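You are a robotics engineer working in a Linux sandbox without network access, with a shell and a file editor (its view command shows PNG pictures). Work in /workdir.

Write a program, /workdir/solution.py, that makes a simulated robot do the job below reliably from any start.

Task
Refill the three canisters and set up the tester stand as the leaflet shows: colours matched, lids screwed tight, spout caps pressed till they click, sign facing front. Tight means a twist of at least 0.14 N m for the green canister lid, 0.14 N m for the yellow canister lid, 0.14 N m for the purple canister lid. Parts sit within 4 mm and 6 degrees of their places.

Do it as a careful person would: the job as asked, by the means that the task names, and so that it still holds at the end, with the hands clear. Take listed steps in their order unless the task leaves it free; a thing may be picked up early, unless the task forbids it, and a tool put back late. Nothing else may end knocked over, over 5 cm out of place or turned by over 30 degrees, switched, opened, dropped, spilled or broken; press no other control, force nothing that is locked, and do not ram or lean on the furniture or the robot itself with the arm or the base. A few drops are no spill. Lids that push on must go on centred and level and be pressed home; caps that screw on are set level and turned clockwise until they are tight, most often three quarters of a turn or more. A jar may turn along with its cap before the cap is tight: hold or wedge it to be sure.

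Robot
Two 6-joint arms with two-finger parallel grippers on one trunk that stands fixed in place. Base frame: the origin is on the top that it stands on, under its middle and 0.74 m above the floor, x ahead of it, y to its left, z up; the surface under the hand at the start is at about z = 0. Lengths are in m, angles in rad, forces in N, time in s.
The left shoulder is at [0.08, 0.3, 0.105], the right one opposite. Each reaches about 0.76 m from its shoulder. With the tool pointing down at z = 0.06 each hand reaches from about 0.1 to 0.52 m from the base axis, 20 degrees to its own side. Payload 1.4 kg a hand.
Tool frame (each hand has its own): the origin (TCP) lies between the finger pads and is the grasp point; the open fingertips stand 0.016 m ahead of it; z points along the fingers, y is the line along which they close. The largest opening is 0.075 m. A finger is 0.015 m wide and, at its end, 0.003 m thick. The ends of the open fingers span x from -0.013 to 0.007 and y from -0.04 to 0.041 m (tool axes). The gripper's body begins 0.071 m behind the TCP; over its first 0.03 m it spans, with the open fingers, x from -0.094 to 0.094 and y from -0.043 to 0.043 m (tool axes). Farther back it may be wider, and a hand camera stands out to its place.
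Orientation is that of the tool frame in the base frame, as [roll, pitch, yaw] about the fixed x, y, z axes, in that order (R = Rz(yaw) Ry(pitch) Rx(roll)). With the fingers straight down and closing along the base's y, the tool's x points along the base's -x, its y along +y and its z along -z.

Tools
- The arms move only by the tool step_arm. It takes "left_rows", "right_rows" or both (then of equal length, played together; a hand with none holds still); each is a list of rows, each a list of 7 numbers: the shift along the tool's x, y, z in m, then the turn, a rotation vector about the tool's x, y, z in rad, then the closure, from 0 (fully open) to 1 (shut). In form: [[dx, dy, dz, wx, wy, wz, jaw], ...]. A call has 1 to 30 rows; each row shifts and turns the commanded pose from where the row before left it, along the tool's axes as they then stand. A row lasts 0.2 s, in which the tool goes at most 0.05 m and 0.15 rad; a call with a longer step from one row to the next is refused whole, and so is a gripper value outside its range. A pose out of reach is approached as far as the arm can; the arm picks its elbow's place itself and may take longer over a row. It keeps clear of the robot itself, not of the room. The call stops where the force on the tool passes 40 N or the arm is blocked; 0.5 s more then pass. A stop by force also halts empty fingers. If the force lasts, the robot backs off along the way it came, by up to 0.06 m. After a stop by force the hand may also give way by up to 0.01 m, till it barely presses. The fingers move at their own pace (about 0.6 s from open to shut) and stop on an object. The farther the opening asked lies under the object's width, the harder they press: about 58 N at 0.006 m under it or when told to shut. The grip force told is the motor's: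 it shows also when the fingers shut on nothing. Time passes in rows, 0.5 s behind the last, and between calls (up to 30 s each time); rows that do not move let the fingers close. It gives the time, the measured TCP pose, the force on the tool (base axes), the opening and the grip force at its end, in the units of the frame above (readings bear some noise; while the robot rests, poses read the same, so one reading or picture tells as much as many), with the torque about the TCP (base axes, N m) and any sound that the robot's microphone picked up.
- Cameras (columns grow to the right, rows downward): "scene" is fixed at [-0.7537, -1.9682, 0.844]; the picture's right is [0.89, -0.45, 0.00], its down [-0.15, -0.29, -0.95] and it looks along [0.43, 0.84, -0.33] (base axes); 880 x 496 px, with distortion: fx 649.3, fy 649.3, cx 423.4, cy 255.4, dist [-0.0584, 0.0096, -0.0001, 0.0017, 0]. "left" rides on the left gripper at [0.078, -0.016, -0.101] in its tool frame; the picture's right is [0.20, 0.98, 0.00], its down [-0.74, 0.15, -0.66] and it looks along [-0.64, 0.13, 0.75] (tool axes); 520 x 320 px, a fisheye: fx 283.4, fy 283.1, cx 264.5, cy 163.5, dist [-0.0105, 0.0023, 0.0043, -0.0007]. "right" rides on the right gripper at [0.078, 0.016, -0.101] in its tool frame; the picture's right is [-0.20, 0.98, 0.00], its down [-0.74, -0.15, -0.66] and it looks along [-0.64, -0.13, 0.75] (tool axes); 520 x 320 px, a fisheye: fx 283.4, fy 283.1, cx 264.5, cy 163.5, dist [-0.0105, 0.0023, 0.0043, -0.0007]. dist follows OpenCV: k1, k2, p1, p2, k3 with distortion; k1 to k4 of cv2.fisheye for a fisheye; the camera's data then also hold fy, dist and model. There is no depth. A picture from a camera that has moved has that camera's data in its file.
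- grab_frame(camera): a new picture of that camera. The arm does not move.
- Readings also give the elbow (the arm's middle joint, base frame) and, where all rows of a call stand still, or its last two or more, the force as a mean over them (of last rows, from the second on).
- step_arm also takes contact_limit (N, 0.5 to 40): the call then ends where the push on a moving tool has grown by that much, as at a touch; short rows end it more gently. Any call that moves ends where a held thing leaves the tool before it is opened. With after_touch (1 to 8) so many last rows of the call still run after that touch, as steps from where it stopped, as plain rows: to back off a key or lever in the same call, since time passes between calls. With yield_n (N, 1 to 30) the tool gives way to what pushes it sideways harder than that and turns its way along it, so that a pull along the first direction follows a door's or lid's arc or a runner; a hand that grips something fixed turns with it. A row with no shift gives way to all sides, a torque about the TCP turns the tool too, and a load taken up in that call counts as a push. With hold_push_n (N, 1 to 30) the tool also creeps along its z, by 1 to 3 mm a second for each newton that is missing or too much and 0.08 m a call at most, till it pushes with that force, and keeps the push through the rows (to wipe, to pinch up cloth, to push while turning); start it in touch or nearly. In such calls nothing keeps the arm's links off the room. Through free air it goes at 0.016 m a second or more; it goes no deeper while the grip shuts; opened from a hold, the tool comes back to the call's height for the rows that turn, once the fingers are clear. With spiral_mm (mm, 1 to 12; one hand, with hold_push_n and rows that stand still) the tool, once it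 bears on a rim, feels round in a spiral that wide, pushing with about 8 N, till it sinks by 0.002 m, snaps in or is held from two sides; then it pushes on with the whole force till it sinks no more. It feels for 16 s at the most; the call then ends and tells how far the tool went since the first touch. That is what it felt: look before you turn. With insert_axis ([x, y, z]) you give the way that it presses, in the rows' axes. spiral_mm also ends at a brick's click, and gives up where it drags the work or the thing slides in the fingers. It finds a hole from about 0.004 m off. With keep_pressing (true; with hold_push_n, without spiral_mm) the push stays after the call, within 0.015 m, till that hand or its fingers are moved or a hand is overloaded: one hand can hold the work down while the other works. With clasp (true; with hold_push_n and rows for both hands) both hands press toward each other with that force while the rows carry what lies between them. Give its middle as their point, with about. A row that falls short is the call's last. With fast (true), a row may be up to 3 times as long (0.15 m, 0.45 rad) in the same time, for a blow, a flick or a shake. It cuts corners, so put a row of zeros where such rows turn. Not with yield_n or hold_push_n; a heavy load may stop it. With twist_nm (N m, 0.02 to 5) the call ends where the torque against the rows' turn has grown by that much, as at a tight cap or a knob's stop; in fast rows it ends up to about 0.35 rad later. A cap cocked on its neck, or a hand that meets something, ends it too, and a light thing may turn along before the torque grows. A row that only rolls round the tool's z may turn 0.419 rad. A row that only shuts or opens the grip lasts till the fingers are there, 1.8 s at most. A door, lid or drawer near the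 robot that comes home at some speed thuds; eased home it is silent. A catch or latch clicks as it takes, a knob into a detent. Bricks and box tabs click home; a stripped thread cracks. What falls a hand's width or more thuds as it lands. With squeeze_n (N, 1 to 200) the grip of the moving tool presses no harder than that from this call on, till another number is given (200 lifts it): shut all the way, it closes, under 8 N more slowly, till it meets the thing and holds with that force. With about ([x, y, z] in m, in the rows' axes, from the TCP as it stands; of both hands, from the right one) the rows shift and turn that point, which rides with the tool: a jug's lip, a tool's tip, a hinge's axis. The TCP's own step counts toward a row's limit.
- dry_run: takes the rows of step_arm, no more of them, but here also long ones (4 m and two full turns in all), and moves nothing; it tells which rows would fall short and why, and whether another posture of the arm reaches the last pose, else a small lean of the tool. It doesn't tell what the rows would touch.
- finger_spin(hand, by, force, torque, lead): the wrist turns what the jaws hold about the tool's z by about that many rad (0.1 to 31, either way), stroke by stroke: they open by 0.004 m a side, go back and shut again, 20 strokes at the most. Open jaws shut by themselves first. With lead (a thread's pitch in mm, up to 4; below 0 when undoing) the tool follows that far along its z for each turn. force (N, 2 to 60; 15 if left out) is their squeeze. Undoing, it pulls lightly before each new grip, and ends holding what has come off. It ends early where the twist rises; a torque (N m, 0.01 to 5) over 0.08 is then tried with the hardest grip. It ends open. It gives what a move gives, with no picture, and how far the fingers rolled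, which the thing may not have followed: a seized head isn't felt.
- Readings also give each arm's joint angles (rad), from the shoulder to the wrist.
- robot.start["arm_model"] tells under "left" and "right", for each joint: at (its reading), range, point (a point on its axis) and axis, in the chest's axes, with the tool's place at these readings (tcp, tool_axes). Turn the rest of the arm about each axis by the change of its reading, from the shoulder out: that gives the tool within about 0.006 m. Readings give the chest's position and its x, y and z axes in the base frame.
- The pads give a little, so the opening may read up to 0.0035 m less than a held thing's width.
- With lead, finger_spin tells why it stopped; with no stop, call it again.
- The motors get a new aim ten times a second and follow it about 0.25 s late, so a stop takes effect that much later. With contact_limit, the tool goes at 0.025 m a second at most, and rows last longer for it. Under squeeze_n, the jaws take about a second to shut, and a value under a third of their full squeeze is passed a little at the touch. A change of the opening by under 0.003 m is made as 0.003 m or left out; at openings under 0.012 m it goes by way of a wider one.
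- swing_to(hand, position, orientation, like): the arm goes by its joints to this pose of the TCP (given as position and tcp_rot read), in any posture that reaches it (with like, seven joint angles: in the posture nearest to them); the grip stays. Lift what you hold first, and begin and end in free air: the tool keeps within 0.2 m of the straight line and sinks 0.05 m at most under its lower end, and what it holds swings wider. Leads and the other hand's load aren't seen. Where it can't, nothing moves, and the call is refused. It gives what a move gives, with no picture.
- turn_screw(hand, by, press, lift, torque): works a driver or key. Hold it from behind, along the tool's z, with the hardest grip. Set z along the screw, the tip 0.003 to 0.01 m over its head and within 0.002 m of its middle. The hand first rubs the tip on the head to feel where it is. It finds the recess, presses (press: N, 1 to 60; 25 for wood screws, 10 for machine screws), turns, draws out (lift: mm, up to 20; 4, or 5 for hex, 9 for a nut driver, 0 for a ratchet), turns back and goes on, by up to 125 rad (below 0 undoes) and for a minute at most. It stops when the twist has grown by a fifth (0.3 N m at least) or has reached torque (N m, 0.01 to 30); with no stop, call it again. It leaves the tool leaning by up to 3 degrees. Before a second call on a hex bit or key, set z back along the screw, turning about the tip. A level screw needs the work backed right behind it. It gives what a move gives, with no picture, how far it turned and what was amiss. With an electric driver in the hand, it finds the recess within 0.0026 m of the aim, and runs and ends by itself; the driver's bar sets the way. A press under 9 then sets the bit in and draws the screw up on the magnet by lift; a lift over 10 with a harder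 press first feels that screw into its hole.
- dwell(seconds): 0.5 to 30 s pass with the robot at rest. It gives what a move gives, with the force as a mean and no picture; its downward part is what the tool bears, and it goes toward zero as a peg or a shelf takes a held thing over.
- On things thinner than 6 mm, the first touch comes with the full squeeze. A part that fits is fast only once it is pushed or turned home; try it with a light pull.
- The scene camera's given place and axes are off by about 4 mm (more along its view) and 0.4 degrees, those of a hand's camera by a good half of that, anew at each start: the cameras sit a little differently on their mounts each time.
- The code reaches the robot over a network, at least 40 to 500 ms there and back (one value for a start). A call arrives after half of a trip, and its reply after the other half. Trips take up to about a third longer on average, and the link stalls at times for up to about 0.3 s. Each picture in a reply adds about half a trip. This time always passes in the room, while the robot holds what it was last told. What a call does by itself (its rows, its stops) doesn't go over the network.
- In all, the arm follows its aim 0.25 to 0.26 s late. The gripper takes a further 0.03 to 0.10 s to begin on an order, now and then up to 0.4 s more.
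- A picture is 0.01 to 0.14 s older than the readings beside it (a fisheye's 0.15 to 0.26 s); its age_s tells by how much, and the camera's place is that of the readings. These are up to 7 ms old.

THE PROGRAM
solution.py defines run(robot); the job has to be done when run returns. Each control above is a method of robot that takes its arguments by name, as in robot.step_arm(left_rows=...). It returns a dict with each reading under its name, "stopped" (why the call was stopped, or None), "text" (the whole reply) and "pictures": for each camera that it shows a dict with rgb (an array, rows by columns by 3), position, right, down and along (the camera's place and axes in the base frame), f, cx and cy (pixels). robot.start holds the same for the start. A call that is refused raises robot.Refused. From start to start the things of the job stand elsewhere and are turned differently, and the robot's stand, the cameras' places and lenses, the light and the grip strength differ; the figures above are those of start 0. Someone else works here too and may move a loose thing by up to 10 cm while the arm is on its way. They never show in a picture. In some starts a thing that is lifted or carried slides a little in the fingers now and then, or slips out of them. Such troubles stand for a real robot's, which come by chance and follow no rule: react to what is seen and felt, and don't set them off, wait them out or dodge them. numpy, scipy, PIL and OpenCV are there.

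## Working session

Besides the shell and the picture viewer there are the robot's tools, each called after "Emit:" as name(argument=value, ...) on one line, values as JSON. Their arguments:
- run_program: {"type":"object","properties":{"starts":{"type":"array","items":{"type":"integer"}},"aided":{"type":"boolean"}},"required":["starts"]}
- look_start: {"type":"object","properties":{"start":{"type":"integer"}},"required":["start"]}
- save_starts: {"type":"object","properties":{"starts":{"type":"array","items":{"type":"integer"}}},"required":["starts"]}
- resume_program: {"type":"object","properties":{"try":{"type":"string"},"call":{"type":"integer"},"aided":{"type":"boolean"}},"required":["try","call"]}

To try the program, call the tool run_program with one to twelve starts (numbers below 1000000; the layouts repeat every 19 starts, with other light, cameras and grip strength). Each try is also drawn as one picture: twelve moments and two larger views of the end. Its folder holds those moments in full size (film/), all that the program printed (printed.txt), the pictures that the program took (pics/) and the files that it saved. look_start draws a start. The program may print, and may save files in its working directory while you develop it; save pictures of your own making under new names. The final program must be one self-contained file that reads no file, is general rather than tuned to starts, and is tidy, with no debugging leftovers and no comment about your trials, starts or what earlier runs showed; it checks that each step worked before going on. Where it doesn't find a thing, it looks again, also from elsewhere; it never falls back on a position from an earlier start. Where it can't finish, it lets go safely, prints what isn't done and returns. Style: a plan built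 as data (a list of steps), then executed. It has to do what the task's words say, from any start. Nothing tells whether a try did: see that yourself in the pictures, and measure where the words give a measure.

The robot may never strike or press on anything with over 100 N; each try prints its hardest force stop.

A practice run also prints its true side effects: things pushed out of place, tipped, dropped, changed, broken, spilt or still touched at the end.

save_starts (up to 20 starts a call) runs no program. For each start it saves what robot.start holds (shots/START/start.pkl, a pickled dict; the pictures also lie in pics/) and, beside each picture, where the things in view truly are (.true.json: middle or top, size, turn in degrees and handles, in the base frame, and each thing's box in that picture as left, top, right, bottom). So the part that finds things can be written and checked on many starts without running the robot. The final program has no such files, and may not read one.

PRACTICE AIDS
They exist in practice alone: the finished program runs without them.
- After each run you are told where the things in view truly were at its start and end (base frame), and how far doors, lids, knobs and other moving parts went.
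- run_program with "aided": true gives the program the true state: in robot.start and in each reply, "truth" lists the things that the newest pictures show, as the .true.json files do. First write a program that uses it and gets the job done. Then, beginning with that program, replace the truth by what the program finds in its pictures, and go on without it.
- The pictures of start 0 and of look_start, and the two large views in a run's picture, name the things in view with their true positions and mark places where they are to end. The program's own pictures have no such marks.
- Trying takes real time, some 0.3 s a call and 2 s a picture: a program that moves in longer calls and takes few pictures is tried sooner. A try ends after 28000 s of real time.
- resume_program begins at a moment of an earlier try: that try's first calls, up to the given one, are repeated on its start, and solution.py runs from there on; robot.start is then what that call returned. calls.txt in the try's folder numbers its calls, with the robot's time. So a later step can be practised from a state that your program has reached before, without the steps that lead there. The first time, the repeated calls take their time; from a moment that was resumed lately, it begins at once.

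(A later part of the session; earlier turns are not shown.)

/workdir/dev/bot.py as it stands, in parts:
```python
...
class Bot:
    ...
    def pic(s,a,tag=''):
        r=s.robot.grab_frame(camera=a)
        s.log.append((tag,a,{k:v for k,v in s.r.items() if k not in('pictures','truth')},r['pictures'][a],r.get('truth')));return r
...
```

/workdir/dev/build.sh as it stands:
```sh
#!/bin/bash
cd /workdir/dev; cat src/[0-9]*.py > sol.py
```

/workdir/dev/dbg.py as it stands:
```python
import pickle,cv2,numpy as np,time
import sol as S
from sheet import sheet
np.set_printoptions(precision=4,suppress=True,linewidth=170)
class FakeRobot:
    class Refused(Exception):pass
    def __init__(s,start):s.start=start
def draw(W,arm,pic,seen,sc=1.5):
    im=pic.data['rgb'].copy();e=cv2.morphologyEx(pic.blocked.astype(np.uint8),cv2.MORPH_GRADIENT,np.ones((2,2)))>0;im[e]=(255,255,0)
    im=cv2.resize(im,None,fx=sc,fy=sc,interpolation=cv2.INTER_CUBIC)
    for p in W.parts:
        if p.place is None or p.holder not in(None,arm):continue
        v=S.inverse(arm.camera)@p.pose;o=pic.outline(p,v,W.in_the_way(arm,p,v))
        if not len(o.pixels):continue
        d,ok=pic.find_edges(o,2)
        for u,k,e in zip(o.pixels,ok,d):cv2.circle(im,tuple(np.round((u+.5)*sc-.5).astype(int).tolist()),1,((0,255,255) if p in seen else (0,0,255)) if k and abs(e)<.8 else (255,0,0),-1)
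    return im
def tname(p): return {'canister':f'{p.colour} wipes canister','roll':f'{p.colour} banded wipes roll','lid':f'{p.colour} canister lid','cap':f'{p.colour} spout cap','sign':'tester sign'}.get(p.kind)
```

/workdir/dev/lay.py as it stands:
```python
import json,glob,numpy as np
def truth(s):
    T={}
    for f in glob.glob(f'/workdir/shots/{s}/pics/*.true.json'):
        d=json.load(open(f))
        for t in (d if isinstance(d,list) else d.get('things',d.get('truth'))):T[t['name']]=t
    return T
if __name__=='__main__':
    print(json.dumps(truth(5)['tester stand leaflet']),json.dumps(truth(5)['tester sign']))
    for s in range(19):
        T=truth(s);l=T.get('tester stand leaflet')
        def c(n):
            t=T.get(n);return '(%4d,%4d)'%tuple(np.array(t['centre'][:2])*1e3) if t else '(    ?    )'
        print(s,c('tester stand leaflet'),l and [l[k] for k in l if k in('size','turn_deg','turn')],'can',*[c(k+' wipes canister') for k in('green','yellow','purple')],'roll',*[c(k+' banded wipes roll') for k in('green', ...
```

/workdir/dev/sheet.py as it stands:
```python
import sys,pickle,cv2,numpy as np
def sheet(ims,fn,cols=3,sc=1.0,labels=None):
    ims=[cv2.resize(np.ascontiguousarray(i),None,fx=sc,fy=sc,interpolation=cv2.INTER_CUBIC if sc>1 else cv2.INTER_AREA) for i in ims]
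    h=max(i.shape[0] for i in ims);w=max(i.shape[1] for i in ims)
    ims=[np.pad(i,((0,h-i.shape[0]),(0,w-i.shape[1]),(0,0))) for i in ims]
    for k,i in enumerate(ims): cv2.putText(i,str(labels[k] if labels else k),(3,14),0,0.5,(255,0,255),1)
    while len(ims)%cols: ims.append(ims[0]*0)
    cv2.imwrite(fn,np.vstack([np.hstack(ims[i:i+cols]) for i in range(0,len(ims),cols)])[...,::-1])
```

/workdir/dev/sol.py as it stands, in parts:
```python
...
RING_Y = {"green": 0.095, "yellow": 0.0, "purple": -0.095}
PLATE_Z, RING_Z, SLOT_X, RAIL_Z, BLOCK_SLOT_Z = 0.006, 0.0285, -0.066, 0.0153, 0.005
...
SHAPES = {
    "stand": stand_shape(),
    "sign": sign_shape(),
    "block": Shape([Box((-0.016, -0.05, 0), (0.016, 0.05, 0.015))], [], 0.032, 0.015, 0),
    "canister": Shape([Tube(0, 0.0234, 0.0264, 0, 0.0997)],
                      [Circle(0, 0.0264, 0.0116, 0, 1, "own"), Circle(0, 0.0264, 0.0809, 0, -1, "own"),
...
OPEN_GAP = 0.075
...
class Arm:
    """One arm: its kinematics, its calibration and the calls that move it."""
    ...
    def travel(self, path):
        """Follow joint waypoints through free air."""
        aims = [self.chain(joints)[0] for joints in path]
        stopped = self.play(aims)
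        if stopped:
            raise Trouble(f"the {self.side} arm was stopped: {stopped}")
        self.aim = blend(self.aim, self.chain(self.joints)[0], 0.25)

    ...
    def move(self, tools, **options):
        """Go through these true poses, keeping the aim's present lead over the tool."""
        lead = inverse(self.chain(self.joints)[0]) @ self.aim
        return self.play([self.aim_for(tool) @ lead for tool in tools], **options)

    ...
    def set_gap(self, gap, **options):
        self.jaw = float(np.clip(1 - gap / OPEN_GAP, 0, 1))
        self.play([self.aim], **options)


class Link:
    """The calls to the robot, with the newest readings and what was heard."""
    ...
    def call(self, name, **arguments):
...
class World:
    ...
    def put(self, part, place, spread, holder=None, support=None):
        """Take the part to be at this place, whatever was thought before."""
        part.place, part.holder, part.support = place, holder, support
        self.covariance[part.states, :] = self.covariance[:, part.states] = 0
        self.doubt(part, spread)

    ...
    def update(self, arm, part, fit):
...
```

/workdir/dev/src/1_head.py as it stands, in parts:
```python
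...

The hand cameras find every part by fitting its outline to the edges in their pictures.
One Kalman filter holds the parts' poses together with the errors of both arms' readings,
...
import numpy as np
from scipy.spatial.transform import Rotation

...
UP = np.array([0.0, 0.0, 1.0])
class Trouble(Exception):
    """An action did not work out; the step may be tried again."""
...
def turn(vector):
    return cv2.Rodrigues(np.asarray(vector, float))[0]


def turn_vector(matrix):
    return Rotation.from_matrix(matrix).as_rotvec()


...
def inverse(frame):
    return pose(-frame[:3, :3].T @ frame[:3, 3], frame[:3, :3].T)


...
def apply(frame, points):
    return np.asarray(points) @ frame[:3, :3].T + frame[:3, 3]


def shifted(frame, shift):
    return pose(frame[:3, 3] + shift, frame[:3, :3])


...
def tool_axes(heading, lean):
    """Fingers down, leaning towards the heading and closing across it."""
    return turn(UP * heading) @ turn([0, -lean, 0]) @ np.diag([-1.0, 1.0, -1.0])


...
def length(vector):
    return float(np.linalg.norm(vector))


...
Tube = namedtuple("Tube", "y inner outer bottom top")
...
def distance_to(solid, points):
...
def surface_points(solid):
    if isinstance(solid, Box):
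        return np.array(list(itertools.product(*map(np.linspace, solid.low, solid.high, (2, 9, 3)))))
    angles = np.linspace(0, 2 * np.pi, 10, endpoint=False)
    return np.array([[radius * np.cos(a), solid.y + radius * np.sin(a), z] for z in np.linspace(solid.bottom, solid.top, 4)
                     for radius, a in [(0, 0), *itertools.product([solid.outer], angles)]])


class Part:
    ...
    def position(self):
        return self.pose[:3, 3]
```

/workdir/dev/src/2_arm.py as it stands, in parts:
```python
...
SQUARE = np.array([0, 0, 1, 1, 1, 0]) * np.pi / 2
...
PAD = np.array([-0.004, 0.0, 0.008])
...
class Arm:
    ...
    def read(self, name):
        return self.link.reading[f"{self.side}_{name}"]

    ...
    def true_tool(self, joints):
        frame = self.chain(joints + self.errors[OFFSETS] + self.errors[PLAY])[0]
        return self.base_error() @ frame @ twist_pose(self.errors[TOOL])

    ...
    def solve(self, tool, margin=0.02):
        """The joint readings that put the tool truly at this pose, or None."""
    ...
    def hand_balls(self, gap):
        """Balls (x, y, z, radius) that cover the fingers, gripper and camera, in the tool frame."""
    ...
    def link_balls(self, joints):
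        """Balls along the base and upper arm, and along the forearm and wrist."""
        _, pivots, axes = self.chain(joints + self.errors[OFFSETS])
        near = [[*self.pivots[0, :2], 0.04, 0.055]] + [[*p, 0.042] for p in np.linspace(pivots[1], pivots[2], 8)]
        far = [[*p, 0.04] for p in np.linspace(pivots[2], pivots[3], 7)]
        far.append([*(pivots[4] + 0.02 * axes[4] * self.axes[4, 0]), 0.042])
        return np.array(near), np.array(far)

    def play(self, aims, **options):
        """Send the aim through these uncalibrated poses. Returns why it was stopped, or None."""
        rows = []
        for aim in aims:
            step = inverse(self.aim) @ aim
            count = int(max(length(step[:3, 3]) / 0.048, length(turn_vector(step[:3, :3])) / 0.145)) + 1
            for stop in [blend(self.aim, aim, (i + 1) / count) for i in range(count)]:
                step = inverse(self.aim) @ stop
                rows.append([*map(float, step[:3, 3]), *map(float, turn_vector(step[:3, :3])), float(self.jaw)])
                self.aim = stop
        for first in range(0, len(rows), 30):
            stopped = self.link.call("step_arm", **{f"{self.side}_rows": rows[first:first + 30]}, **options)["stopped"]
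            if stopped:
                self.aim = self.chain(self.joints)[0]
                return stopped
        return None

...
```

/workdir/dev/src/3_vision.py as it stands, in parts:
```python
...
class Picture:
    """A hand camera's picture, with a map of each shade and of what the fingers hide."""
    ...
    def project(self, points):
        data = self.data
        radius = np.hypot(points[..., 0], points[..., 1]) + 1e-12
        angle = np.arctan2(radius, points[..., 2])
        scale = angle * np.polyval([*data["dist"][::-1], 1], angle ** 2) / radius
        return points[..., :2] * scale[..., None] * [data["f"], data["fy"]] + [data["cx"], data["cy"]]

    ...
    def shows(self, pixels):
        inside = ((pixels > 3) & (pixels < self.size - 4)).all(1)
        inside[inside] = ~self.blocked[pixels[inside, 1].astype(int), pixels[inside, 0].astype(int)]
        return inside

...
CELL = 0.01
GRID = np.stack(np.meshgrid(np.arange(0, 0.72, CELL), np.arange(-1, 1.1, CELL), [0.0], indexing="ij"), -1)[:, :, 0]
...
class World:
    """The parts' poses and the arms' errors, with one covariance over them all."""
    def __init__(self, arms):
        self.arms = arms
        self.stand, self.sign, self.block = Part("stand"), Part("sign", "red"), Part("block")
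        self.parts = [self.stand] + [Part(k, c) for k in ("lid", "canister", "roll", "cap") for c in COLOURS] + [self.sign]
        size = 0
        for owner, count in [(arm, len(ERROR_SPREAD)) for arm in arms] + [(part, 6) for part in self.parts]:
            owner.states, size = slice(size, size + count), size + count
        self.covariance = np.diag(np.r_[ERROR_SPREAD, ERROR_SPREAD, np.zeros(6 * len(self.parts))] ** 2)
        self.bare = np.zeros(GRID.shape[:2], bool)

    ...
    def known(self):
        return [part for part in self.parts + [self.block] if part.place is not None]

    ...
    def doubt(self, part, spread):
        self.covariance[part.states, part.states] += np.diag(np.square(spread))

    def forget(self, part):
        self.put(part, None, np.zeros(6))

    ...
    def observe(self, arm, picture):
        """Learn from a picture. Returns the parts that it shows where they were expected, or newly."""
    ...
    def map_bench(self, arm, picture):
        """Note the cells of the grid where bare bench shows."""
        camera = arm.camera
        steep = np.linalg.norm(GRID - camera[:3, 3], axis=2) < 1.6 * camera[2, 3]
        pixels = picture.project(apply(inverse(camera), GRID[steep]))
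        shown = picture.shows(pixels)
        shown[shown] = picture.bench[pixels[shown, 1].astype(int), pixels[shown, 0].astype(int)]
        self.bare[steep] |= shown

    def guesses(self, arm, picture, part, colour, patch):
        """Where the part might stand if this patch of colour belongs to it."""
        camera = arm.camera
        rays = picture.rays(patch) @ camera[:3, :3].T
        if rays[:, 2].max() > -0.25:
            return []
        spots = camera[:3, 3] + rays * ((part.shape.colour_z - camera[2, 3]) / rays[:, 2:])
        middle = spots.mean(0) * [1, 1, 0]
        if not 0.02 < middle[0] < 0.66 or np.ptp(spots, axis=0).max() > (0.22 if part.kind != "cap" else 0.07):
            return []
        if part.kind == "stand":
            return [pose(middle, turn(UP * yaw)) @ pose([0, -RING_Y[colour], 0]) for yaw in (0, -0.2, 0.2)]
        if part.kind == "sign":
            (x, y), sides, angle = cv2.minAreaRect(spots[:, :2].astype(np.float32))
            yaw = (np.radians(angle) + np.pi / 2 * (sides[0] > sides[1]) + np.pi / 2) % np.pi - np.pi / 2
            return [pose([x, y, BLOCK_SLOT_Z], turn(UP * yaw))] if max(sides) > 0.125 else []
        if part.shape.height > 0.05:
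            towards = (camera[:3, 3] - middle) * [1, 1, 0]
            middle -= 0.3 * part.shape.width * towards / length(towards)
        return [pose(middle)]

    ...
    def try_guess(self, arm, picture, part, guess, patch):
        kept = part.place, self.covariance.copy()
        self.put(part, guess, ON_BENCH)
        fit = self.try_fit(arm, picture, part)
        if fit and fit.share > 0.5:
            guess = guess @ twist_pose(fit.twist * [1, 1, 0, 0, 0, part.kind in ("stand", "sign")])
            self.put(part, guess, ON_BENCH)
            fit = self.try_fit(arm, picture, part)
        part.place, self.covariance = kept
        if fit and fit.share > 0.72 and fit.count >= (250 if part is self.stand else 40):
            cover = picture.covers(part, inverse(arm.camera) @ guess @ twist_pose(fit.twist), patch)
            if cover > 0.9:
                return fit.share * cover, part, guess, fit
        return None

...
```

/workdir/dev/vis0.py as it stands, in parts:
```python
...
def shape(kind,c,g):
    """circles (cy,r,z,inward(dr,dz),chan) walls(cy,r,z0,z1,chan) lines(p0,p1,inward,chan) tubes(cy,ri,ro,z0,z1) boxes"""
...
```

View /workdir/pics/b.png

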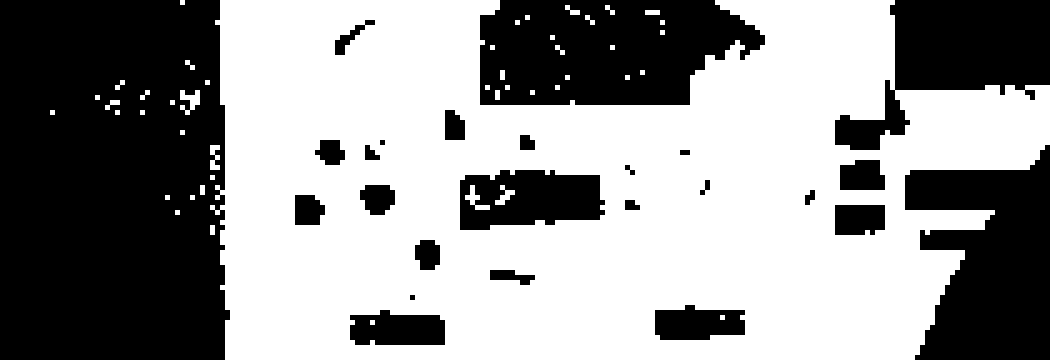

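```bash
cd /workdir/dev; python3 - <<'E'
p='src/3_vision.py';s=open(p).read()
s=s.replace("self.bare = np.zeros(GRID.shape[:2], bool)","self.votes = np.zeros(GRID.shape[:2])")
old=s[s.index('        """Note the cells of the grid'):s.index('    def guesses')]
new='''        """Vote on which cells of the grid are bare bench."""
        camera = arm.camera
        cells = np.linalg.norm(GRID - camera[:3, 3], axis=2) < 1.7 * camera[2, 3]
        pixels = picture.project(apply(inverse(camera), GRID[cells]))
        shown = picture.shows(pixels)
        cells[cells] = shown
        self.votes[cells] += picture.bench[tuple(pixels[shown, ::-1].T.astype(int))] - 0.4

'''
s=s.replace(old,new).replace("(250 if part is self.stand else 40)","(250 if part is self.stand else 32)")
open(p,'w').write(s)
E
cat > src/4_plan.py <<'E'
# ---------------------------------------------------------------- where the arms can go

# How a part is held: the pads' height over its base, the gap to come with and the squeeze.
Grip = namedtuple("Grip", "height gap squeeze")
GRIPS = {"canister": Grip(0.075, 0.075, 18), "roll": Grip(0.075, 0.072, 14), "lid": Grip(0.0115, 0.075, 20),
         "cap": Grip(0.0115, 0.055, 14), "sign": Grip(0.044, 0.03, 25)}
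# A way to take or leave a part: the tool's pose there, and how far above that it hovers first.
Reach = namedtuple("Reach", "cost arm tool hover")
LEANS = np.radians([0, 10, -10, 20, -20, 30, -30, 38])
HEADINGS = np.radians(np.arange(-180, 180, 15))
TUCKED = np.array([0, -0.45, 1.35, 1.1, np.pi / 2, 0])
POLE = Tube(0, 0, 0.05, 0, 0.8)
LEAFLET_X, LEAFLET_SLOPE = 0.47, 0.33
NO_WAY = 1000.0


def hover_over(part):
    """How far above its grip the hand passes over a part."""
    return part.shape.height + 0.035 - GRIPS[part.kind].height


def grips_on(part, place, lean):
    """Tool poses with this lean that hold the part when it is at this place."""
    point = apply(place, UP * GRIPS[part.kind].height)
    headings = HEADINGS
    if part.kind == "sign":
        headings = np.arctan2(place[1, 1], place[0, 1]) + np.array([0, np.pi])
    return [pose(point, tool_axes(heading, lean)) @ pose(-PAD) for heading in headings]


class Planner:
    """Chooses grips and routes that keep clear of all that is known."""

    def __init__(self, world):
        self.world = world

    def room(self, balls):
        """The distances from the bench, the left wall, the leaflet's side of the bench and the pole."""
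        bare = self.world.votes > 0
        ys = GRID[0, :, 1]
        wall = max(ys[bare.sum(0) > 15].max(initial=0) - 0.03, 0.42)
        depth = bare[GRID[:, 0, 0] >= LEAFLET_X].sum(0)
        front = LEAFLET_X + CELL * np.maximum(minimum_filter1d(depth, 5) - 1.5, 0)
        x, y, z, radius = balls.T
        ahead = np.minimum(np.interp(y, ys, front) + LEAFLET_SLOPE * z, 0.73) - x
        ahead = np.where(x < 0.7, np.maximum(ahead, z - 0.28), ahead)
        return [(distance - radius).min() for distance in (z, wall - y, ahead, distance_to(POLE, balls[:, :3]))]

    def clearances(self, arm, postures, gap, load=None, ignore=()):
        """How near the arm comes to each thing in these postures. `load` is a part and its place in the hand."""
        hand = arm.hand_balls(gap)
        if load:
            points = apply(load[1], np.vstack([surface_points(solid) for solid in load[0].shape.solids]))
            hand = np.vstack([hand, np.c_[points, np.zeros(len(points))]])
        balls, own = [], []
        for joints in postures:
            near, far = arm.link_balls(joints)
            moved = np.c_[apply(arm.true_tool(joints), hand[:, :3]), hand[:, 3]]
            own.append(gap_between(moved, near))
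            balls += [moved, far, near[2:]]
        balls = np.vstack(balls)
        result = self.room(balls) + [min(own)]
        for part in self.world.known():
            if part not in ignore and not part.holder:
                local = apply(inverse(part.pose), balls[:, :3])
                result += [(distance_to(solid, local) - balls[:, 3]).min() for solid in part.shape.solids]
        for other in self.world.arms:
            if other is not arm:
                result.append(gap_between(balls, other.body_balls()) - 0.015)
        return np.array(result)

    def route(self, arm, goal):
        """Joint waypoints to the goal, by way of postures that are tucked up as far as is needed."""
        start, load = arm.joints, arm.load and (arm.load, arm.load.place)
        at_ends = self.clearances(arm, [start, goal], arm.gap, load)
        needed = np.minimum(at_ends - 0.003 - 0.1 * np.abs(at_ends), 0.025)
        for first, second in sorted(itertools.product((0, 0.15, 0.35, 0.65, 1), repeat=2), key=sum):
            path = joint_path([start, tucked(start, first), tucked(goal, second), goal])
            if (self.clearances(arm, path, arm.gap, load) >= needed).all():
                return path[1:]
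        raise Trouble(f"no clear route for the {arm.side} arm")

    def best_reach(self, arm, tools, hover, gap, load=None, ignore=()):
        """The tool pose, of these, that is easiest on the joints and has most room."""
        options = []
        for tool in tools:
            postures = [arm.solve(shifted(tool, UP * share * hover), 0.06) for share in (0, 1)]
            if postures[0] is not None and postures[1] is not None:
                options.append((max(arm.strain(joints) for joints in postures), postures, tool))
        best = Reach(NO_WAY, arm, None, hover)
        for strain, (low, high), tool in sorted(options, key=lambda option: option[0]):
            if strain >= best.cost:
                break
            room = np.minimum(self.clearances(arm, [low, (low + high) / 2], gap, ignore=ignore),
                              self.clearances(arm, [high], gap, load, ignore))
            cost = strain + 3 * (np.clip(1 - room[1:] / 0.02, 0, None) ** 2).sum()
            if room.min() > 0 and cost < best.cost:
                best = Reach(cost, arm, tool, hover)
        return best

    def to_take(self, arm, part, place, lean):
        return self.best_reach(arm, grips_on(part, place, lean), hover_over(part), GRIPS[part.kind].gap, ignore=[part])

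    def to_leave(self, arm, part, held, seat):
        """How to bring a part that is held so to its seat."""
        yaws = [0] if part.kind == "sign" else HEADINGS
        tools = [seat.release() @ pose(axes=turn(UP * yaw)) @ inverse(held) for yaw in yaws]
        hover = seat.mouth + HOVER - seat.released
        return self.best_reach(arm, tools, hover, part.shape.width + OPENING, (part, held), [part])

    def transfer(self, part, place, seat, arms):
        """The cheapest way for one arm to take the part at that place, counting the way to leave it."""
        best = Reach(NO_WAY, None, None, 0)
        for lean, arm in itertools.product(LEANS, arms):
            cost = abs(lean) * (6 if part.kind == "lid" else 1.5)
            if cost < best.cost:
                take = self.to_take(arm, part, place, lean)
                if cost + take.cost < best.cost:
                    cost += take.cost + self.to_leave(arm, part, inverse(take.tool) @ place, seat).cost
                    best = min(best, take._replace(cost=cost), key=lambda reach: reach.cost)
        return best

    def free_spots(self, part):
        """Seats on bare bench between the arms, the roomiest first."""
        room = cv2.distanceTransform(binary_closing(self.world.votes > 0).astype(np.uint8), cv2.DIST_L2, 5) * CELL
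        for other in self.world.known():
            if other is not part:
                local = apply(inverse(other.pose), GRID + UP * 0.01)
                room = np.min([room] + [distance_to(solid, local) for solid in other.shape.solids], axis=0)
        merit = np.minimum(room, 0.1) - 0.15 * np.linalg.norm(GRID - [0.28, 0, 0], axis=2) - (room < 0.055)
        spots = []
        while len(spots) < 6 and merit.max() > -0.5:
            spot = GRID[np.unravel_index(merit.argmax(), merit.shape)]
            merit[np.linalg.norm(GRID - spot, axis=2) < 0.07] = -1
            spots.append(Seat(None, pose(spot), 0, 0))
        return spots

    def first_leg(self, part, seat):
        """How to take the part, and where to: its seat, or a spot where the other arm takes over."""
        arms = self.world.arms
        direct = self.transfer(part, part.pose, seat, arms)
        best = direct.cost, direct, seat
        if direct.cost > RELAY_COST and part.kind != "sign":
            for spot in self.free_spots(part):
                second = self.transfer(part, spot.pose(), seat, arms)
                if second.cost < min(best[0], direct.cost - 2):
                    first = self.transfer(part, part.pose, spot, arms)
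                    best = min(best, (max(first.cost, second.cost) + 2, first, spot), key=lambda leg: leg[0])
                if best[0] < RELAY_COST:
                    break
        if best[0] >= NO_WAY:
            raise Trouble(f"no way to bring the {part.name} to its place")
        return best[1:]


HOVER, OPENING, RELAY_COST = 0.015, 0.014, 6


class Seat(namedtuple("Seat", "support place mouth released")):
    """Where a part is to rest on its support. Its base meets the mouth and is released so far above that."""

    def pose(self, above=0.0):
        return (self.support.pose @ self.place if self.support else self.place) @ pose(UP * above)

    def release(self):
        return self.pose(self.released)


def gap_between(first, second):
    return (cdist(first[:, :3], second[:, :3]) - first[:, 3:] - second[:, 3]).min()


def tucked(joints, share):
    return joints + share * (TUCKED - joints) * [0, 1, 1, 1, 1, 0]


def joint_path(corners):
    path = [corners[0]]
    for corner in corners[1:]:
        count = int(np.ceil(length((corner - path[-1]) * [1.3, 1.3, 1.2, 0.8, 0.7, 0.7]) / 0.1))
        path += list(np.linspace(path[-1], corner, count + 1)[1:])
    return path


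E
python3 - <<'E'
p='/workdir/dev/src/1_head.py';s=open(p).read()
s=s.replace("from scipy.spatial.transform","from scipy.ndimage import binary_closing, minimum_filter1d\nfrom scipy.spatial.distance import cdist\nfrom scipy.spatial.transform")
open(p,'w').write(s)
p='/workdir/dev/src/2_arm.py';s=open(p).read()
s=s.replace('''    def play(self''','''    def body_balls(self):
        hand = self.hand_balls(self.gap)
        return np.vstack([np.c_[apply(self.tool, hand[:, :3]), hand[:, 3]], *self.link_balls(self.joints)])

    def strain(self, joints):
        """A cost for a posture that is twisted or close to a joint's end."""
        slack = np.minimum(joints - self.limits[:, 0], self.limits[:, 1] - joints)
        return (np.clip(1 - slack / 0.25, 0, None) ** 2).sum() + 0.08 * joints[5] ** 2 + 0.8 * (joints[4] - SQUARE[4]) ** 2 + max(0, 0.7 - joints[2])

    def play(self''')
open(p,'w').write(s)
E
python3 - <<'E'
import sys;sys.path.insert(0,'/workdir/dev')
from lay import *
for s in range(19):
    T=truth(s);print(s,len(T),[n for c in('green','yellow','purple') for n in(f'{c} wipes canister',f'{c} banded wipes roll',f'{c} canister lid',f'{c} spout cap') if n not in T],'tester sign' in T)
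E
```

```text
0 15 ['yellow banded wipes roll'] False
1 15 [] True
2 15 [] True
3 16 [] True
4 16 [] True
5 16 [] True
6 16 [] True
7 16 [] True
8 16 [] True
9 16 [] True
10 15 [] True
11 16 [] True
12 16 [] True
13 16 [] True
14 16 ['yellow spout cap'] True
15 16 [] True
16 16 [] True
17 16 [] True
18 16 [] True
```

```bash
cd /workdir/dev; cat > src/5_job.py <<'E'
# ---------------------------------------------------------------- the skills

# Postures to look from: rolled to the robot's middle, straight ahead, rolled outwards.
INWARD, AHEAD, OUTWARD = [0.1, 1.35, 1.35, 0.93, 1.9], [-0.3, 1.6, 1.4, 1.57, 0], [0.1, 1.35, 1.35, 2.2, -1.9]
VIEWS = [(0, AHEAD), (0, INWARD), (0.55, INWARD), (0.6, AHEAD), (0.1, OUTWARD), (-0.5, OUTWARD), (-0.6, AHEAD),
         (-1.0, OUTWARD), (1.0, INWARD), (-0.4, INWARD), (0.7, OUTWARD)]
TRIES = 4


class Job:
    def __init__(self, robot):
        self.link = Link(robot)
        self.arms = [Arm(self.link, side) for side in ("left", "right")]
        self.world = World(self.arms)
        self.planner = Planner(self.world)

    def look(self, arm):
        data = self.link.call("grab_frame", camera=arm.side)["pictures"][arm.side]
        return self.world.observe(arm, Picture(data, arm))

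    def park(self, arm):
        goal = TUCKED + [-0.1, 0, 0, 0, 0, 0]
        if length(arm.joints - goal) > 0.2:
            arm.travel(self.planner.route(arm, goal))

    def go(self, arm, joints):
        """Bring an arm to a posture, with the other one parked if it is anywhere near."""
        other = next(each for each in self.arms if each is not arm)
        if abs(other.tool[1, 3] - arm.true_tool(joints)[1, 3]) < 0.4:
            self.park(other)
        arm.travel(self.planner.route(arm, joints))

    def view_from(self, arm, view):
        joints = np.array([view[0], *view[1]])
        if self.planner.clearances(arm, [joints], arm.gap)[:5].min() > 0.015:
            self.go(arm, joints)
            return self.look(arm)
        return []

    def survey(self):
        for arm in self.arms:
            arm.move([shifted(arm.tool, UP * 0.05) @ pose(axes=turn([0, 0.2, 0]))])
        for arm in self.arms:
            for view in VIEWS[:7]:
                self.view_from(arm, view)
            self.park(arm)
        for part in self.world.parts:
            if part.place is None:
                self.find(part)

    def find(self, part):
        """Look from one view after another, first with the arm nearest to where the part last was."""
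        side = part.position[1] if part.place is not None else 0
        self.world.forget(part)
        for arm in sorted(self.arms, key=lambda arm: abs(arm.pivots[0, 1] - side)):
            for view in VIEWS:
                if part in self.view_from(arm, view):
                    return
        raise Trouble(f"the {part.name} is nowhere to be seen")

    def steer(self, arm, tool, within, tries=3):
        """Close in on a pose by the joints' readings."""
        for _ in range(tries):
            miss = inverse(arm.tool) @ tool
            if length(miss[:3, 3]) < within and length(turn_vector(miss[:3, :3])) < 12 * within:
                break
            arm.move([tool])

    def take(self, part, reach):
        arm, grip, world = reach.arm, GRIPS[part.kind], self.world
        relative = inverse(part.pose) @ reach.tool
        planned = part.position
        arm.jaw = 1 - grip.gap / OPEN_GAP
        self.go(arm, arm.solve(shifted(reach.tool, UP * reach.hover), -0.1))
        for above in (reach.hover, 0):
            if part not in self.look(arm):
                raise Trouble(f"the {part.name} is not where it was")
            if length(part.position - planned) > 0.02:
                raise Trouble(f"the {part.name} has been moved")
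            tool = part.pose @ relative
            if above:
                arm.move([shifted(tool, UP * above * 0.6), shifted(tool, UP * 0.003)])
            self.steer(arm, tool, 0.0015)
        arm.set_gap(0, squeeze_n=grip.squeeze)
        if not -0.005 < arm.gap - part.shape.width < 0.004:
            raise Trouble(f"the fingers missed the {part.name}")
        held = inverse(arm.tool) @ part.pose
        held[1, 3] -= apply(held, UP * grip.height)[1]
        world.put(part, held, (0.0015, 0.0015, 0.001, 0.025, 0.025, 0.03), holder=arm)
        arm.load = part
        arm.move([shifted(arm.tool, UP * reach.hover)])
        self.look(arm)

    def bring(self, arm, part, seat):
        """Carry the held part to just above its seat's mouth and line it up by sight."""
        reach = self.planner.to_leave(arm, part, part.place, seat)
        if reach.tool is None:
            raise Trouble(f"the {arm.side} arm cannot reach the {part.name}'s place")
        yaw = inverse(seat.release()) @ reach.tool @ part.place
        self.go(arm, arm.solve(shifted(reach.tool, UP * reach.hover), -0.1))
        for above in (0.006, 0.003, 0.003):
            self.world.doubt(part, (0.001, 0.001, 0.001, 0.01, 0.01, 0.01))
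            self.look(arm)
            self.steer(arm, seat.pose(seat.mouth + above) @ yaw @ inverse(part.place), 0.0008)
        return yaw

    def insert(self, arm, part, seat, yaw):
        arm.move([seat.pose(seat.released - 0.003) @ yaw @ inverse(part.place)], contact_limit=10)
        self.look(arm)

    def let_go(self, arm, part, seat):
        self.world.put(part, part.pose, (0.002, 0.002, 0.002, 0.02, 0.02, 0.02), support=seat.support)
        arm.load = None
        arm.set_gap(part.shape.width + OPENING)
        self.look(arm)
        arm.move([shifted(arm.tool, UP * hover_over(part))])
        self.look(arm)

    def seat_of(self, part):
        world = self.world
        if part.kind == "canister":
            return Seat(world.stand, pose([0, RING_Y[part.colour], PLATE_Z]), RING_Z - PLATE_Z, 0)
        if part.kind == "sign":
            return Seat(world.stand, pose([SLOT_X, 0, PLATE_Z]), RAIL_Z - PLATE_Z, 0)
        if part.kind == "cap":
            return Seat(world.part("lid", part.colour), pose(UP * 0.0167), 0.0063, 0)
        if part.kind == "roll":
            return Seat(world.part("canister", part.colour), pose(UP * 0.003), 0.0967, 0.038)
        return Seat(world.part("canister", part.colour), pose(UP * 0.089), 0.0107, 0)

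    def place(self, kind, colour=None):
        part = self.world.part(kind, colour)
        while part.support is None:
            reach, seat = self.planner.first_leg(part, self.seat_of(part))
            self.take(part, reach)
            yaw = self.bring(reach.arm, part, seat)
            self.insert(reach.arm, part, seat, yaw)
            self.let_go(reach.arm, part, seat)
E
./build.sh
cat > tplan.py <<'E'
from dbg import *
import lay,sys
SY={1:-.17,2:-.17,10:-.17,0:-.07,3:-.07,12:-.07,13:-.07,17:-.07,15:-.02,6:.08,16:.08,18:.13,7:.33}
def make(s):
    st=pickle.load(open(f'../shots/{s}/start.pkl','rb'));J=S.Job(FakeRobot(st));W=J.world;T=lay.truth(s);sy=SY.get(s,.03)
    W.stand.place=S.pose([.336,sy,0]);G=S.GRID
    lf=T.get('tester stand leaflet',{'centre':[.59,sy]})['centre']
    W.votes[:]=1;W.votes[(G[...,1]>sy+.6)|((G[...,0]>lf[0]-.097)&(abs(G[...,1]-lf[1])<.21))]=-1
    for p in W.parts[1:]:
        t=T.get(tname(p))
        if t is None:t={'centre':[.19,sy,0],'yaw':-90} if p.kind=='sign' else {'centre':[.16,sy-.42,0]}
        p.place=S.pose([*t['centre'][:2],.005 if p.kind=='sign' else 0],S.turn(S.UP*np.radians(t['yaw']+90)) if p.kind=='sign' else np.eye(3))
    W.block.place=S.shifted(W.sign.place,-S.UP*.005)
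    return J
def setq(J,a,q): J.link.reading[a.side+'_joint angles']=list(np.insert(q,2,0))
def hl(t): return '%4d/%3d'%(np.degrees(np.arctan2(t[0,1],t[1,1])*-1),np.degrees(np.arcsin(-t[2,0])))
if __name__=='__main__':
  for s in map(int,sys.argv[1:]):
    J=make(s);W=J.world;P=J.planner;print('layout',s);t0=time.time()
    for kind in('canister','roll','lid','cap','sign'):
      out=[]
      for c in (S.COLOURS if kind!='sign' else [None]):
        p=W.part(kind,c)
        try:
          while p.support is None:
            for a in J.arms:setq(J,a,S.TUCKED+[-.1,0,0,0,0,0])
            r,seat=P.first_leg(p,J.seat_of(p));a=r.arm;held=S.inverse(r.tool)@p.pose
            l=P.to_leave(a,p,held,seat);q=a.solve(S.shifted(r.tool,S.UP*r.hover));n1=len(P.route(a,q));setq(J,a,q)
            p.place,p.holder,a.load=held,a,p
            q=a.solve(S.shifted(l.tool,S.UP*l.hover));n2=len(P.route(a,q))
            p.place,p.holder,a.load,p.support=seat.pose(),None,None,seat.support
            out.append(f"{a.side[0]} {hl(r.tool)}>{hl(l.tool)[:4]} c{r.cost:.1f} {n1}/{n2}"+(' RELAY' if not seat.support else ''))
        except S.Trouble as e:
          out.append('FAIL '+str(e));seat=J.seat_of(p);p.place,p.holder,a.load,p.support=seat.pose(),None,None,seat.support
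      print('  ',kind[:4],' | '.join(out))
    print('   t',round(time.time()-t0,1))
E
python3 tplan.py 5 1 7
```

```text
layout 5
   cani l    0/ 10> -29 c0.6 11/16 | l   14/ 10> -45 c0.5 12/22 | l  -14/ 20> -59 c0.7 12/16
   roll l  -75/ 20> -30 c1.9 23/16 | l  -29/ 20> -44 c1.9 17/6 | r    0/ 20>  45 c1.9 9/12
   lid l   14/  0>-105 c1.6 13/20 | l   14/  0>-149 c2.1 14/29 | l    0/ 20> -59 c3.4 12/26
   cap r   29/ 29>  59 c5.6 14/23 | l  -29/ 20> -44 c5.1 27/16 | r    0/ 10>  45 c4.3 11/17
   sign r   80/ 38>  90 c7.6 22/7
   t 5.7
layout 1
   cani l  -29/ 20> -59 c0.7 13/13 | l  -29/ 29> -59 c1.0 14/21 | r   29/ 20>   0 c0.8 21/24
   roll r  -29/ 20>  45 c2.3 13/20 | r  -75/ 20>  30 c1.9 18/27 | r   14/ 20>   0 c1.9 12/9
   lid l  -14/ 20> -59 c3.4 13/23 | r  105/  0>  75 c1.6 22/16 | r -180/-10>-105 c3.2 29/41
   cap r  -29/  0> 150 c4.3 12/28 | r  -59/  0>  90 c4.0 16/29 | r  -29/  0>  29 c3.9 15/15
   sign l  -60/ 38> -89 c7.6 24/11
   t 5.9
layout 7
   cani l   45/ 20>  29 c0.8 20/22 | l   59/ 38>   0 c1.2 21/29 | l   29/ 10> -15 c0.5 15/19
   roll l  -59/ 20>  30 c2.4 22/29 | l  -59/ 20>   0 c1.9 18/19 | l  -14/ 20> -14 c1.9 16/14
   lid l  -45/  0>  60 c2.3 26/25 | l   59/  0>   0 c1.5 15/16 | l   59/  0>   0 c1.5 19/25
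   cap l  -59/  0>  75 c4.0 16/24 | l    0/  0>  29 c3.9 15/14 | l   14/  0>  14 c4.1 26/21
   sign FAIL no clear route for the left arm
   t 7.6
```

```bash
cd /workdir/dev; cat > harness.py <<'E'
import sys,os,pickle,time,traceback,shutil,glob,inspect
from dbg import *
N=[0];LOG=[];TRUTH={}
def caller():
    return '/'.join(f.function for f in inspect.stack()[2:9][::-1] if f.filename.endswith('sol.py') and f.function not in('call','play','wrap'))[-34:]
_call=S.Link.call
def call(self,name,**kw):
    N[0]+=1
    r=_call(self,name,**kw)
    if 'truth' in r: TRUTH.clear();TRUTH.update({t['name']:t for t in r['truth']})
    LOG.append((N[0],name,kw,{k:v for k,v in r.items() if k!='pictures'},{k:v for k,v in r.get('pictures',{}).items()}))
    if name!='grab_frame':
        for a in JOB[0].arms:
            if kw.get('hand')==a.side or a.side+'_rows' in kw or name=='dwell':
                o={k:(np.round(v,3).tolist() if isinstance(v,list) else v) for k,v in kw.items() if not k.endswith('_rows') and k!='hand'}
                extra=' '.join(l for l in r['text'].split('\n') if not l.startswith(('left_','right_','chest','time')))
                print(f"#{N[0]} t{r['time']:.0f} {caller()} {name if name!='step_arm' else len(kw[a.side+'_rows'])} {o or ''} {a.side[0]} p{np.round(a.tool[:3,3]*1e3,1)} F{np.round(a.read('contact_force'),0)} M{a.read('wrist_torque')} g{a.gap*1e3:.1f}/{a.read('grip_force')} {extra[:260]}".replace('  ',' '))
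    return r
S.Link.call=call
_obs=S.World.observe;FOCUS=[None];JOB=[None]
def observe(self,arm,pic):
    c0=arm.camera;seen=_obs(self,arm,pic);D=S.inverse(c0)@arm.camera
    os.makedirs('ov',exist_ok=True);cv2.imwrite(f'ov/{N[0]:04d}.jpg',draw(self,arm,pic,seen,1.5)[...,::-1])
    f=FOCUS[0];msg=''
    if f is not None and f.place is not None:
        seat=JOB[0].seat_of(f)
        def rel(P):
            R=S.inverse(seat.pose())@P;return f"{np.round(R[:3,3]*1e3,1)} tilt{np.degrees(R[:2,2]).round(1)}"
        if seat.support.place is not None and S.length(seat.pose()[:2,3]-f.position[:2])<.03: msg+=' seat'+rel(f.pose)
        if f.holder: msg+=f" held{np.round(S.apply(f.place,S.UP*S.GRIPS[f.kind].height)*1e3,1)}"
        t=TRUTH.get(tname(f))
        if t: msg+=f" true{t['centre']} tilt{t['tilt']}"
    print(f"#{N[0]} look {arm.side[0]} d{S.length(D[:3,3])*1e3:.1f}/{np.degrees(S.length(S.turn_vector(D[:3,:3]))):.2f} [{' '.join((p.colour or ' ')[0]+p.kind[:3] for p in seen)}]{msg}".replace('  ',' '))
    return seen
S.World.observe=observe
def save(job):
    rb=job.link.robot;job.link.robot=None;pics=job.link.reading.pop('pictures',None)
    pickle.dump((job,N[0]),open(f'ck{N[0]:04d}.pkl','wb'));job.link.robot=rb
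def load(robot,fn):
    job,N[0]=pickle.load(open(fn,'rb'));job.link.robot=robot;job.planner=S.Planner(job.world)
    for p in job.world.parts:p.shape=S.SHAPES[p.kind]
    job.link.reading.update({k:v for k,v in robot.start.items() if k!='pictures'});JOB[0]=job;return job
def new(robot):
    JOB[0]=S.Job(robot);shutil.copy('/workdir/dev/sol.py','sol_used.py');return JOB[0]
def step(job,name,*args):
    save(job);print(f'== {name} {args} after call {N[0]}')
    FOCUS[0]=job.world.part(*args) if args else None
    getattr(job,name)(*args)
def guard(f):
    def run(robot):
        out=sys.stdout;sys.stdout=open('trace.txt','w',buffering=1)
        try: f(robot);msg='ok'
        except Exception: msg=traceback.format_exc()[-500:];print(msg)
        sys.stdout=out;pickle.dump(LOG,open('log.pkl','wb'));print(msg,N[0])
    return run
E
cat > ../solution.py <<'E'
import sys;sys.path.insert(0,'/workdir/dev')
from harness import *
@guard
def run(robot):
    job=new(robot);step(job,'survey')
    for c in S.COLOURS: step(job,'place','canister',c)
    save(job)
E
./build.sh
```

```text
(no output)
```

Emit:
run_program(starts=[5], aided=true)

```text
start 5: the program ran to its end; ended at 0 s after 0 calls; force stops 0; side effects: none; picture: runs/007_start5/film.png
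truly, at the start (base frame, m): green wipes canister middle [0.415, 0.334, 0.05], turned -91.0 degrees; green banded wipes roll middle [0.168, -0.121, 0.051], turned -60.0 degrees; yellow wipes canister middle [0.414, 0.424, 0.05], turned -52.0 degrees; yellow banded wipes roll middle [0.426, 0.036, 0.051], turned 80.0 degrees; purple wipes canister middle [0.452, 0.18, 0.05], turned -180.0 degrees; purple banded wipes roll middle [0.401, -0.269, 0.051], turned 162.0 degrees; tester sign middle [0.167, 0.059, 0.028], turned -100.0 degrees; green canister lid middle [0.305, 0.476, 0.012], turned -97.0 degrees; green spout cap middle [0.376, -0.166, 0.007], turned -164.0 degrees; yellow canister lid middle [0.207, 0.222, 0.012], turned -72.0 degrees; yellow spout cap middle [0.296, -0.166, 0.007], turned -12.0 degrees; purple canister lid middle [0.325, 0.333, 0.012], turned -84.0 degrees; purple spout cap middle [0.332, -0.317, 0.007], turned -108.0 degrees; black end cap middle [0.315, -0.525, 0.009], turned -98.0 degrees; tester stand leaflet middle [0.589, -0.08, 0.133], turned -91.0 degrees; slotted block middle [0.167, 0.059, 0.008], turned -100.0 degrees
truly, at the end (base frame, m): green wipes canister middle [0.415, 0.334, 0.05], turned -91.0 degrees; green banded wipes roll middle [0.168, -0.121, 0.051], turned -60.0 degrees; yellow wipes canister middle [0.414, 0.424, 0.05], turned -52.0 degrees; yellow banded wipes roll middle [0.426, 0.036, 0.051], turned 80.0 degrees; purple wipes canister middle [0.452, 0.18, 0.05], turned -180.0 degrees; purple banded wipes roll middle [0.401, -0.269, 0.051], turned 162.0 degrees; tester sign middle [0.167, 0.059, 0.028], turned -100.0 degrees; green canister lid middle [0.305, 0.476, 0.012], turned -97.0 degrees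; green spout cap middle [0.376, -0.166, 0.007], turned -164.0 degrees; yellow canister lid middle [0.207, 0.222, 0.012], turned -72.0 degrees; yellow spout cap middle [0.296, -0.166, 0.007], turned -12.0 degrees; purple canister lid middle [0.325, 0.333, 0.012], turned -84.0 degrees; purple spout cap middle [0.332, -0.317, 0.007], turned -108.0 degrees; black end cap middle [0.315, -0.525, 0.009], turned -98.0 degrees; tester stand leaflet middle [0.589, -0.08, 0.133], turned -91.0 degrees; slotted block middle [0.167, 0.059, 0.008], turned -100.0 degrees
", line 996, in survey
    arm.move([shifted(arm.tool, UP * 0.05) @ pose(axes=turn([0, 0.2, 0]))])
    ~~~~~~~~^^^^^^^^^^^^^^^^^^^^^^^^^^^^^^^^^^^^^^^^^^^^^^^^^^^^^^^^^^^^^^^
  File "/workdir/dev/sol.py", line 398, in move
    return self.play([self.aim_for(tool) @ lead for tool in tools], **options)
                      ~~~~~~~~~~~~^^^^^^
  File "/workdir/dev/sol.py", line 392, in aim_for
    raise Trouble(f"the {self.side} arm cannot reach there")
sol.Trouble: the left arm cannot reach there
 0
```

```bash
cd /workdir/dev; python3 - <<'E'
p='src/5_job.py';s=open(p).read()
s=s.replace("arm.move([shifted(arm.tool, UP * 0.05) @ pose(axes=turn([0, 0.2, 0]))])","arm.travel(joint_path([arm.joints, arm.joints - [0, 0.25, 0, 0, 0, 0]])[1:])")
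open(p,'w').write(s)
E
./build.sh; wc -l sol.py
```

```text
1092 sol.py
```

Emit:
run_program(starts=[5], aided=true)

```text
start 5: the program ran to its end; ended at 201 s after 82 calls; force stops 0; side effects: none; picture: runs/008_start5/film.png
truly, at the start (base frame, m): green wipes canister middle [0.415, 0.334, 0.05], turned -91.0 degrees; green banded wipes roll middle [0.168, -0.121, 0.051], turned -60.0 degrees; yellow wipes canister middle [0.414, 0.424, 0.05], turned -52.0 degrees; yellow banded wipes roll middle [0.426, 0.036, 0.051], turned 80.0 degrees; purple wipes canister middle [0.452, 0.18, 0.05], turned -180.0 degrees; purple banded wipes roll middle [0.401, -0.269, 0.051], turned 162.0 degrees; tester sign middle [0.167, 0.059, 0.028], turned -100.0 degrees; green canister lid middle [0.305, 0.476, 0.012], turned -97.0 degrees; green spout cap middle [0.376, -0.166, 0.007], turned -164.0 degrees; yellow canister lid middle [0.207, 0.222, 0.012], turned -72.0 degrees; yellow spout cap middle [0.296, -0.166, 0.007], turned -12.0 degrees; purple canister lid middle [0.325, 0.333, 0.012], turned -84.0 degrees; purple spout cap middle [0.332, -0.317, 0.007], turned -108.0 degrees; black end cap middle [0.315, -0.525, 0.009], turned -98.0 degrees; tester stand leaflet middle [0.589, -0.08, 0.133], turned -91.0 degrees; slotted block middle [0.167, 0.059, 0.008], turned -100.0 degrees
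truly, at the end (base frame, m): green wipes canister middle [0.415, 0.334, 0.05], turned -91.0 degrees; green banded wipes roll middle [0.168, -0.121, 0.051], turned -60.0 degrees; yellow wipes canister middle [0.414, 0.424, 0.05], turned -52.0 degrees; yellow banded wipes roll middle [0.426, 0.036, 0.051], turned 80.0 degrees; purple wipes canister middle [0.452, 0.18, 0.05], turned -180.0 degrees; purple banded wipes roll middle [0.401, -0.269, 0.051], turned 162.0 degrees; tester sign middle [0.167, 0.059, 0.028], turned -100.0 degrees; green canister lid middle [0.305, 0.476, 0.012], turned -97.0 degrees; green spout cap middle [0.376, -0.166, 0.007], turned -164.0 degrees; yellow canister lid middle [0.207, 0.222, 0.012], turned -72.0 degrees; yellow spout cap middle [0.296, -0.166, 0.007], turned -12.0 degrees; purple canister lid middle [0.325, 0.333, 0.012], turned -84.0 degrees; purple spout cap middle [0.332, -0.317, 0.007], turned -108.0 degrees; slotted block middle [0.167, 0.059, 0.008], turned -100.0 degrees; black end cap middle [0.315, -0.525, 0.009], turned -98.0 degrees; tester stand leaflet middle [0.589, -0.08, 0.133], turned -91.0 degrees
", line 6, in run
    for c in S.COLOURS: step(job,'place','canister',c)
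                        ~~~~^^^^^^^^^^^^^^^^^^^^^^^^^^
  File "/workdir/dev/harness.py", line 48, in step
    getattr(job,name)(*args)
    ~~~~~~~~~~~~~~~~~^^^^^^^
  File "/workdir/dev/sol.py", line 1089, in place
    self.take(part, reach)
    ~~~~~~~~~^^^^^^^^^^^^^
  File "/workdir/dev/sol.py", line 1031, in take
    raise Trouble(f"the {part.name} is not where it was")
sol.Trouble: the green canister is not where it was
 82
```

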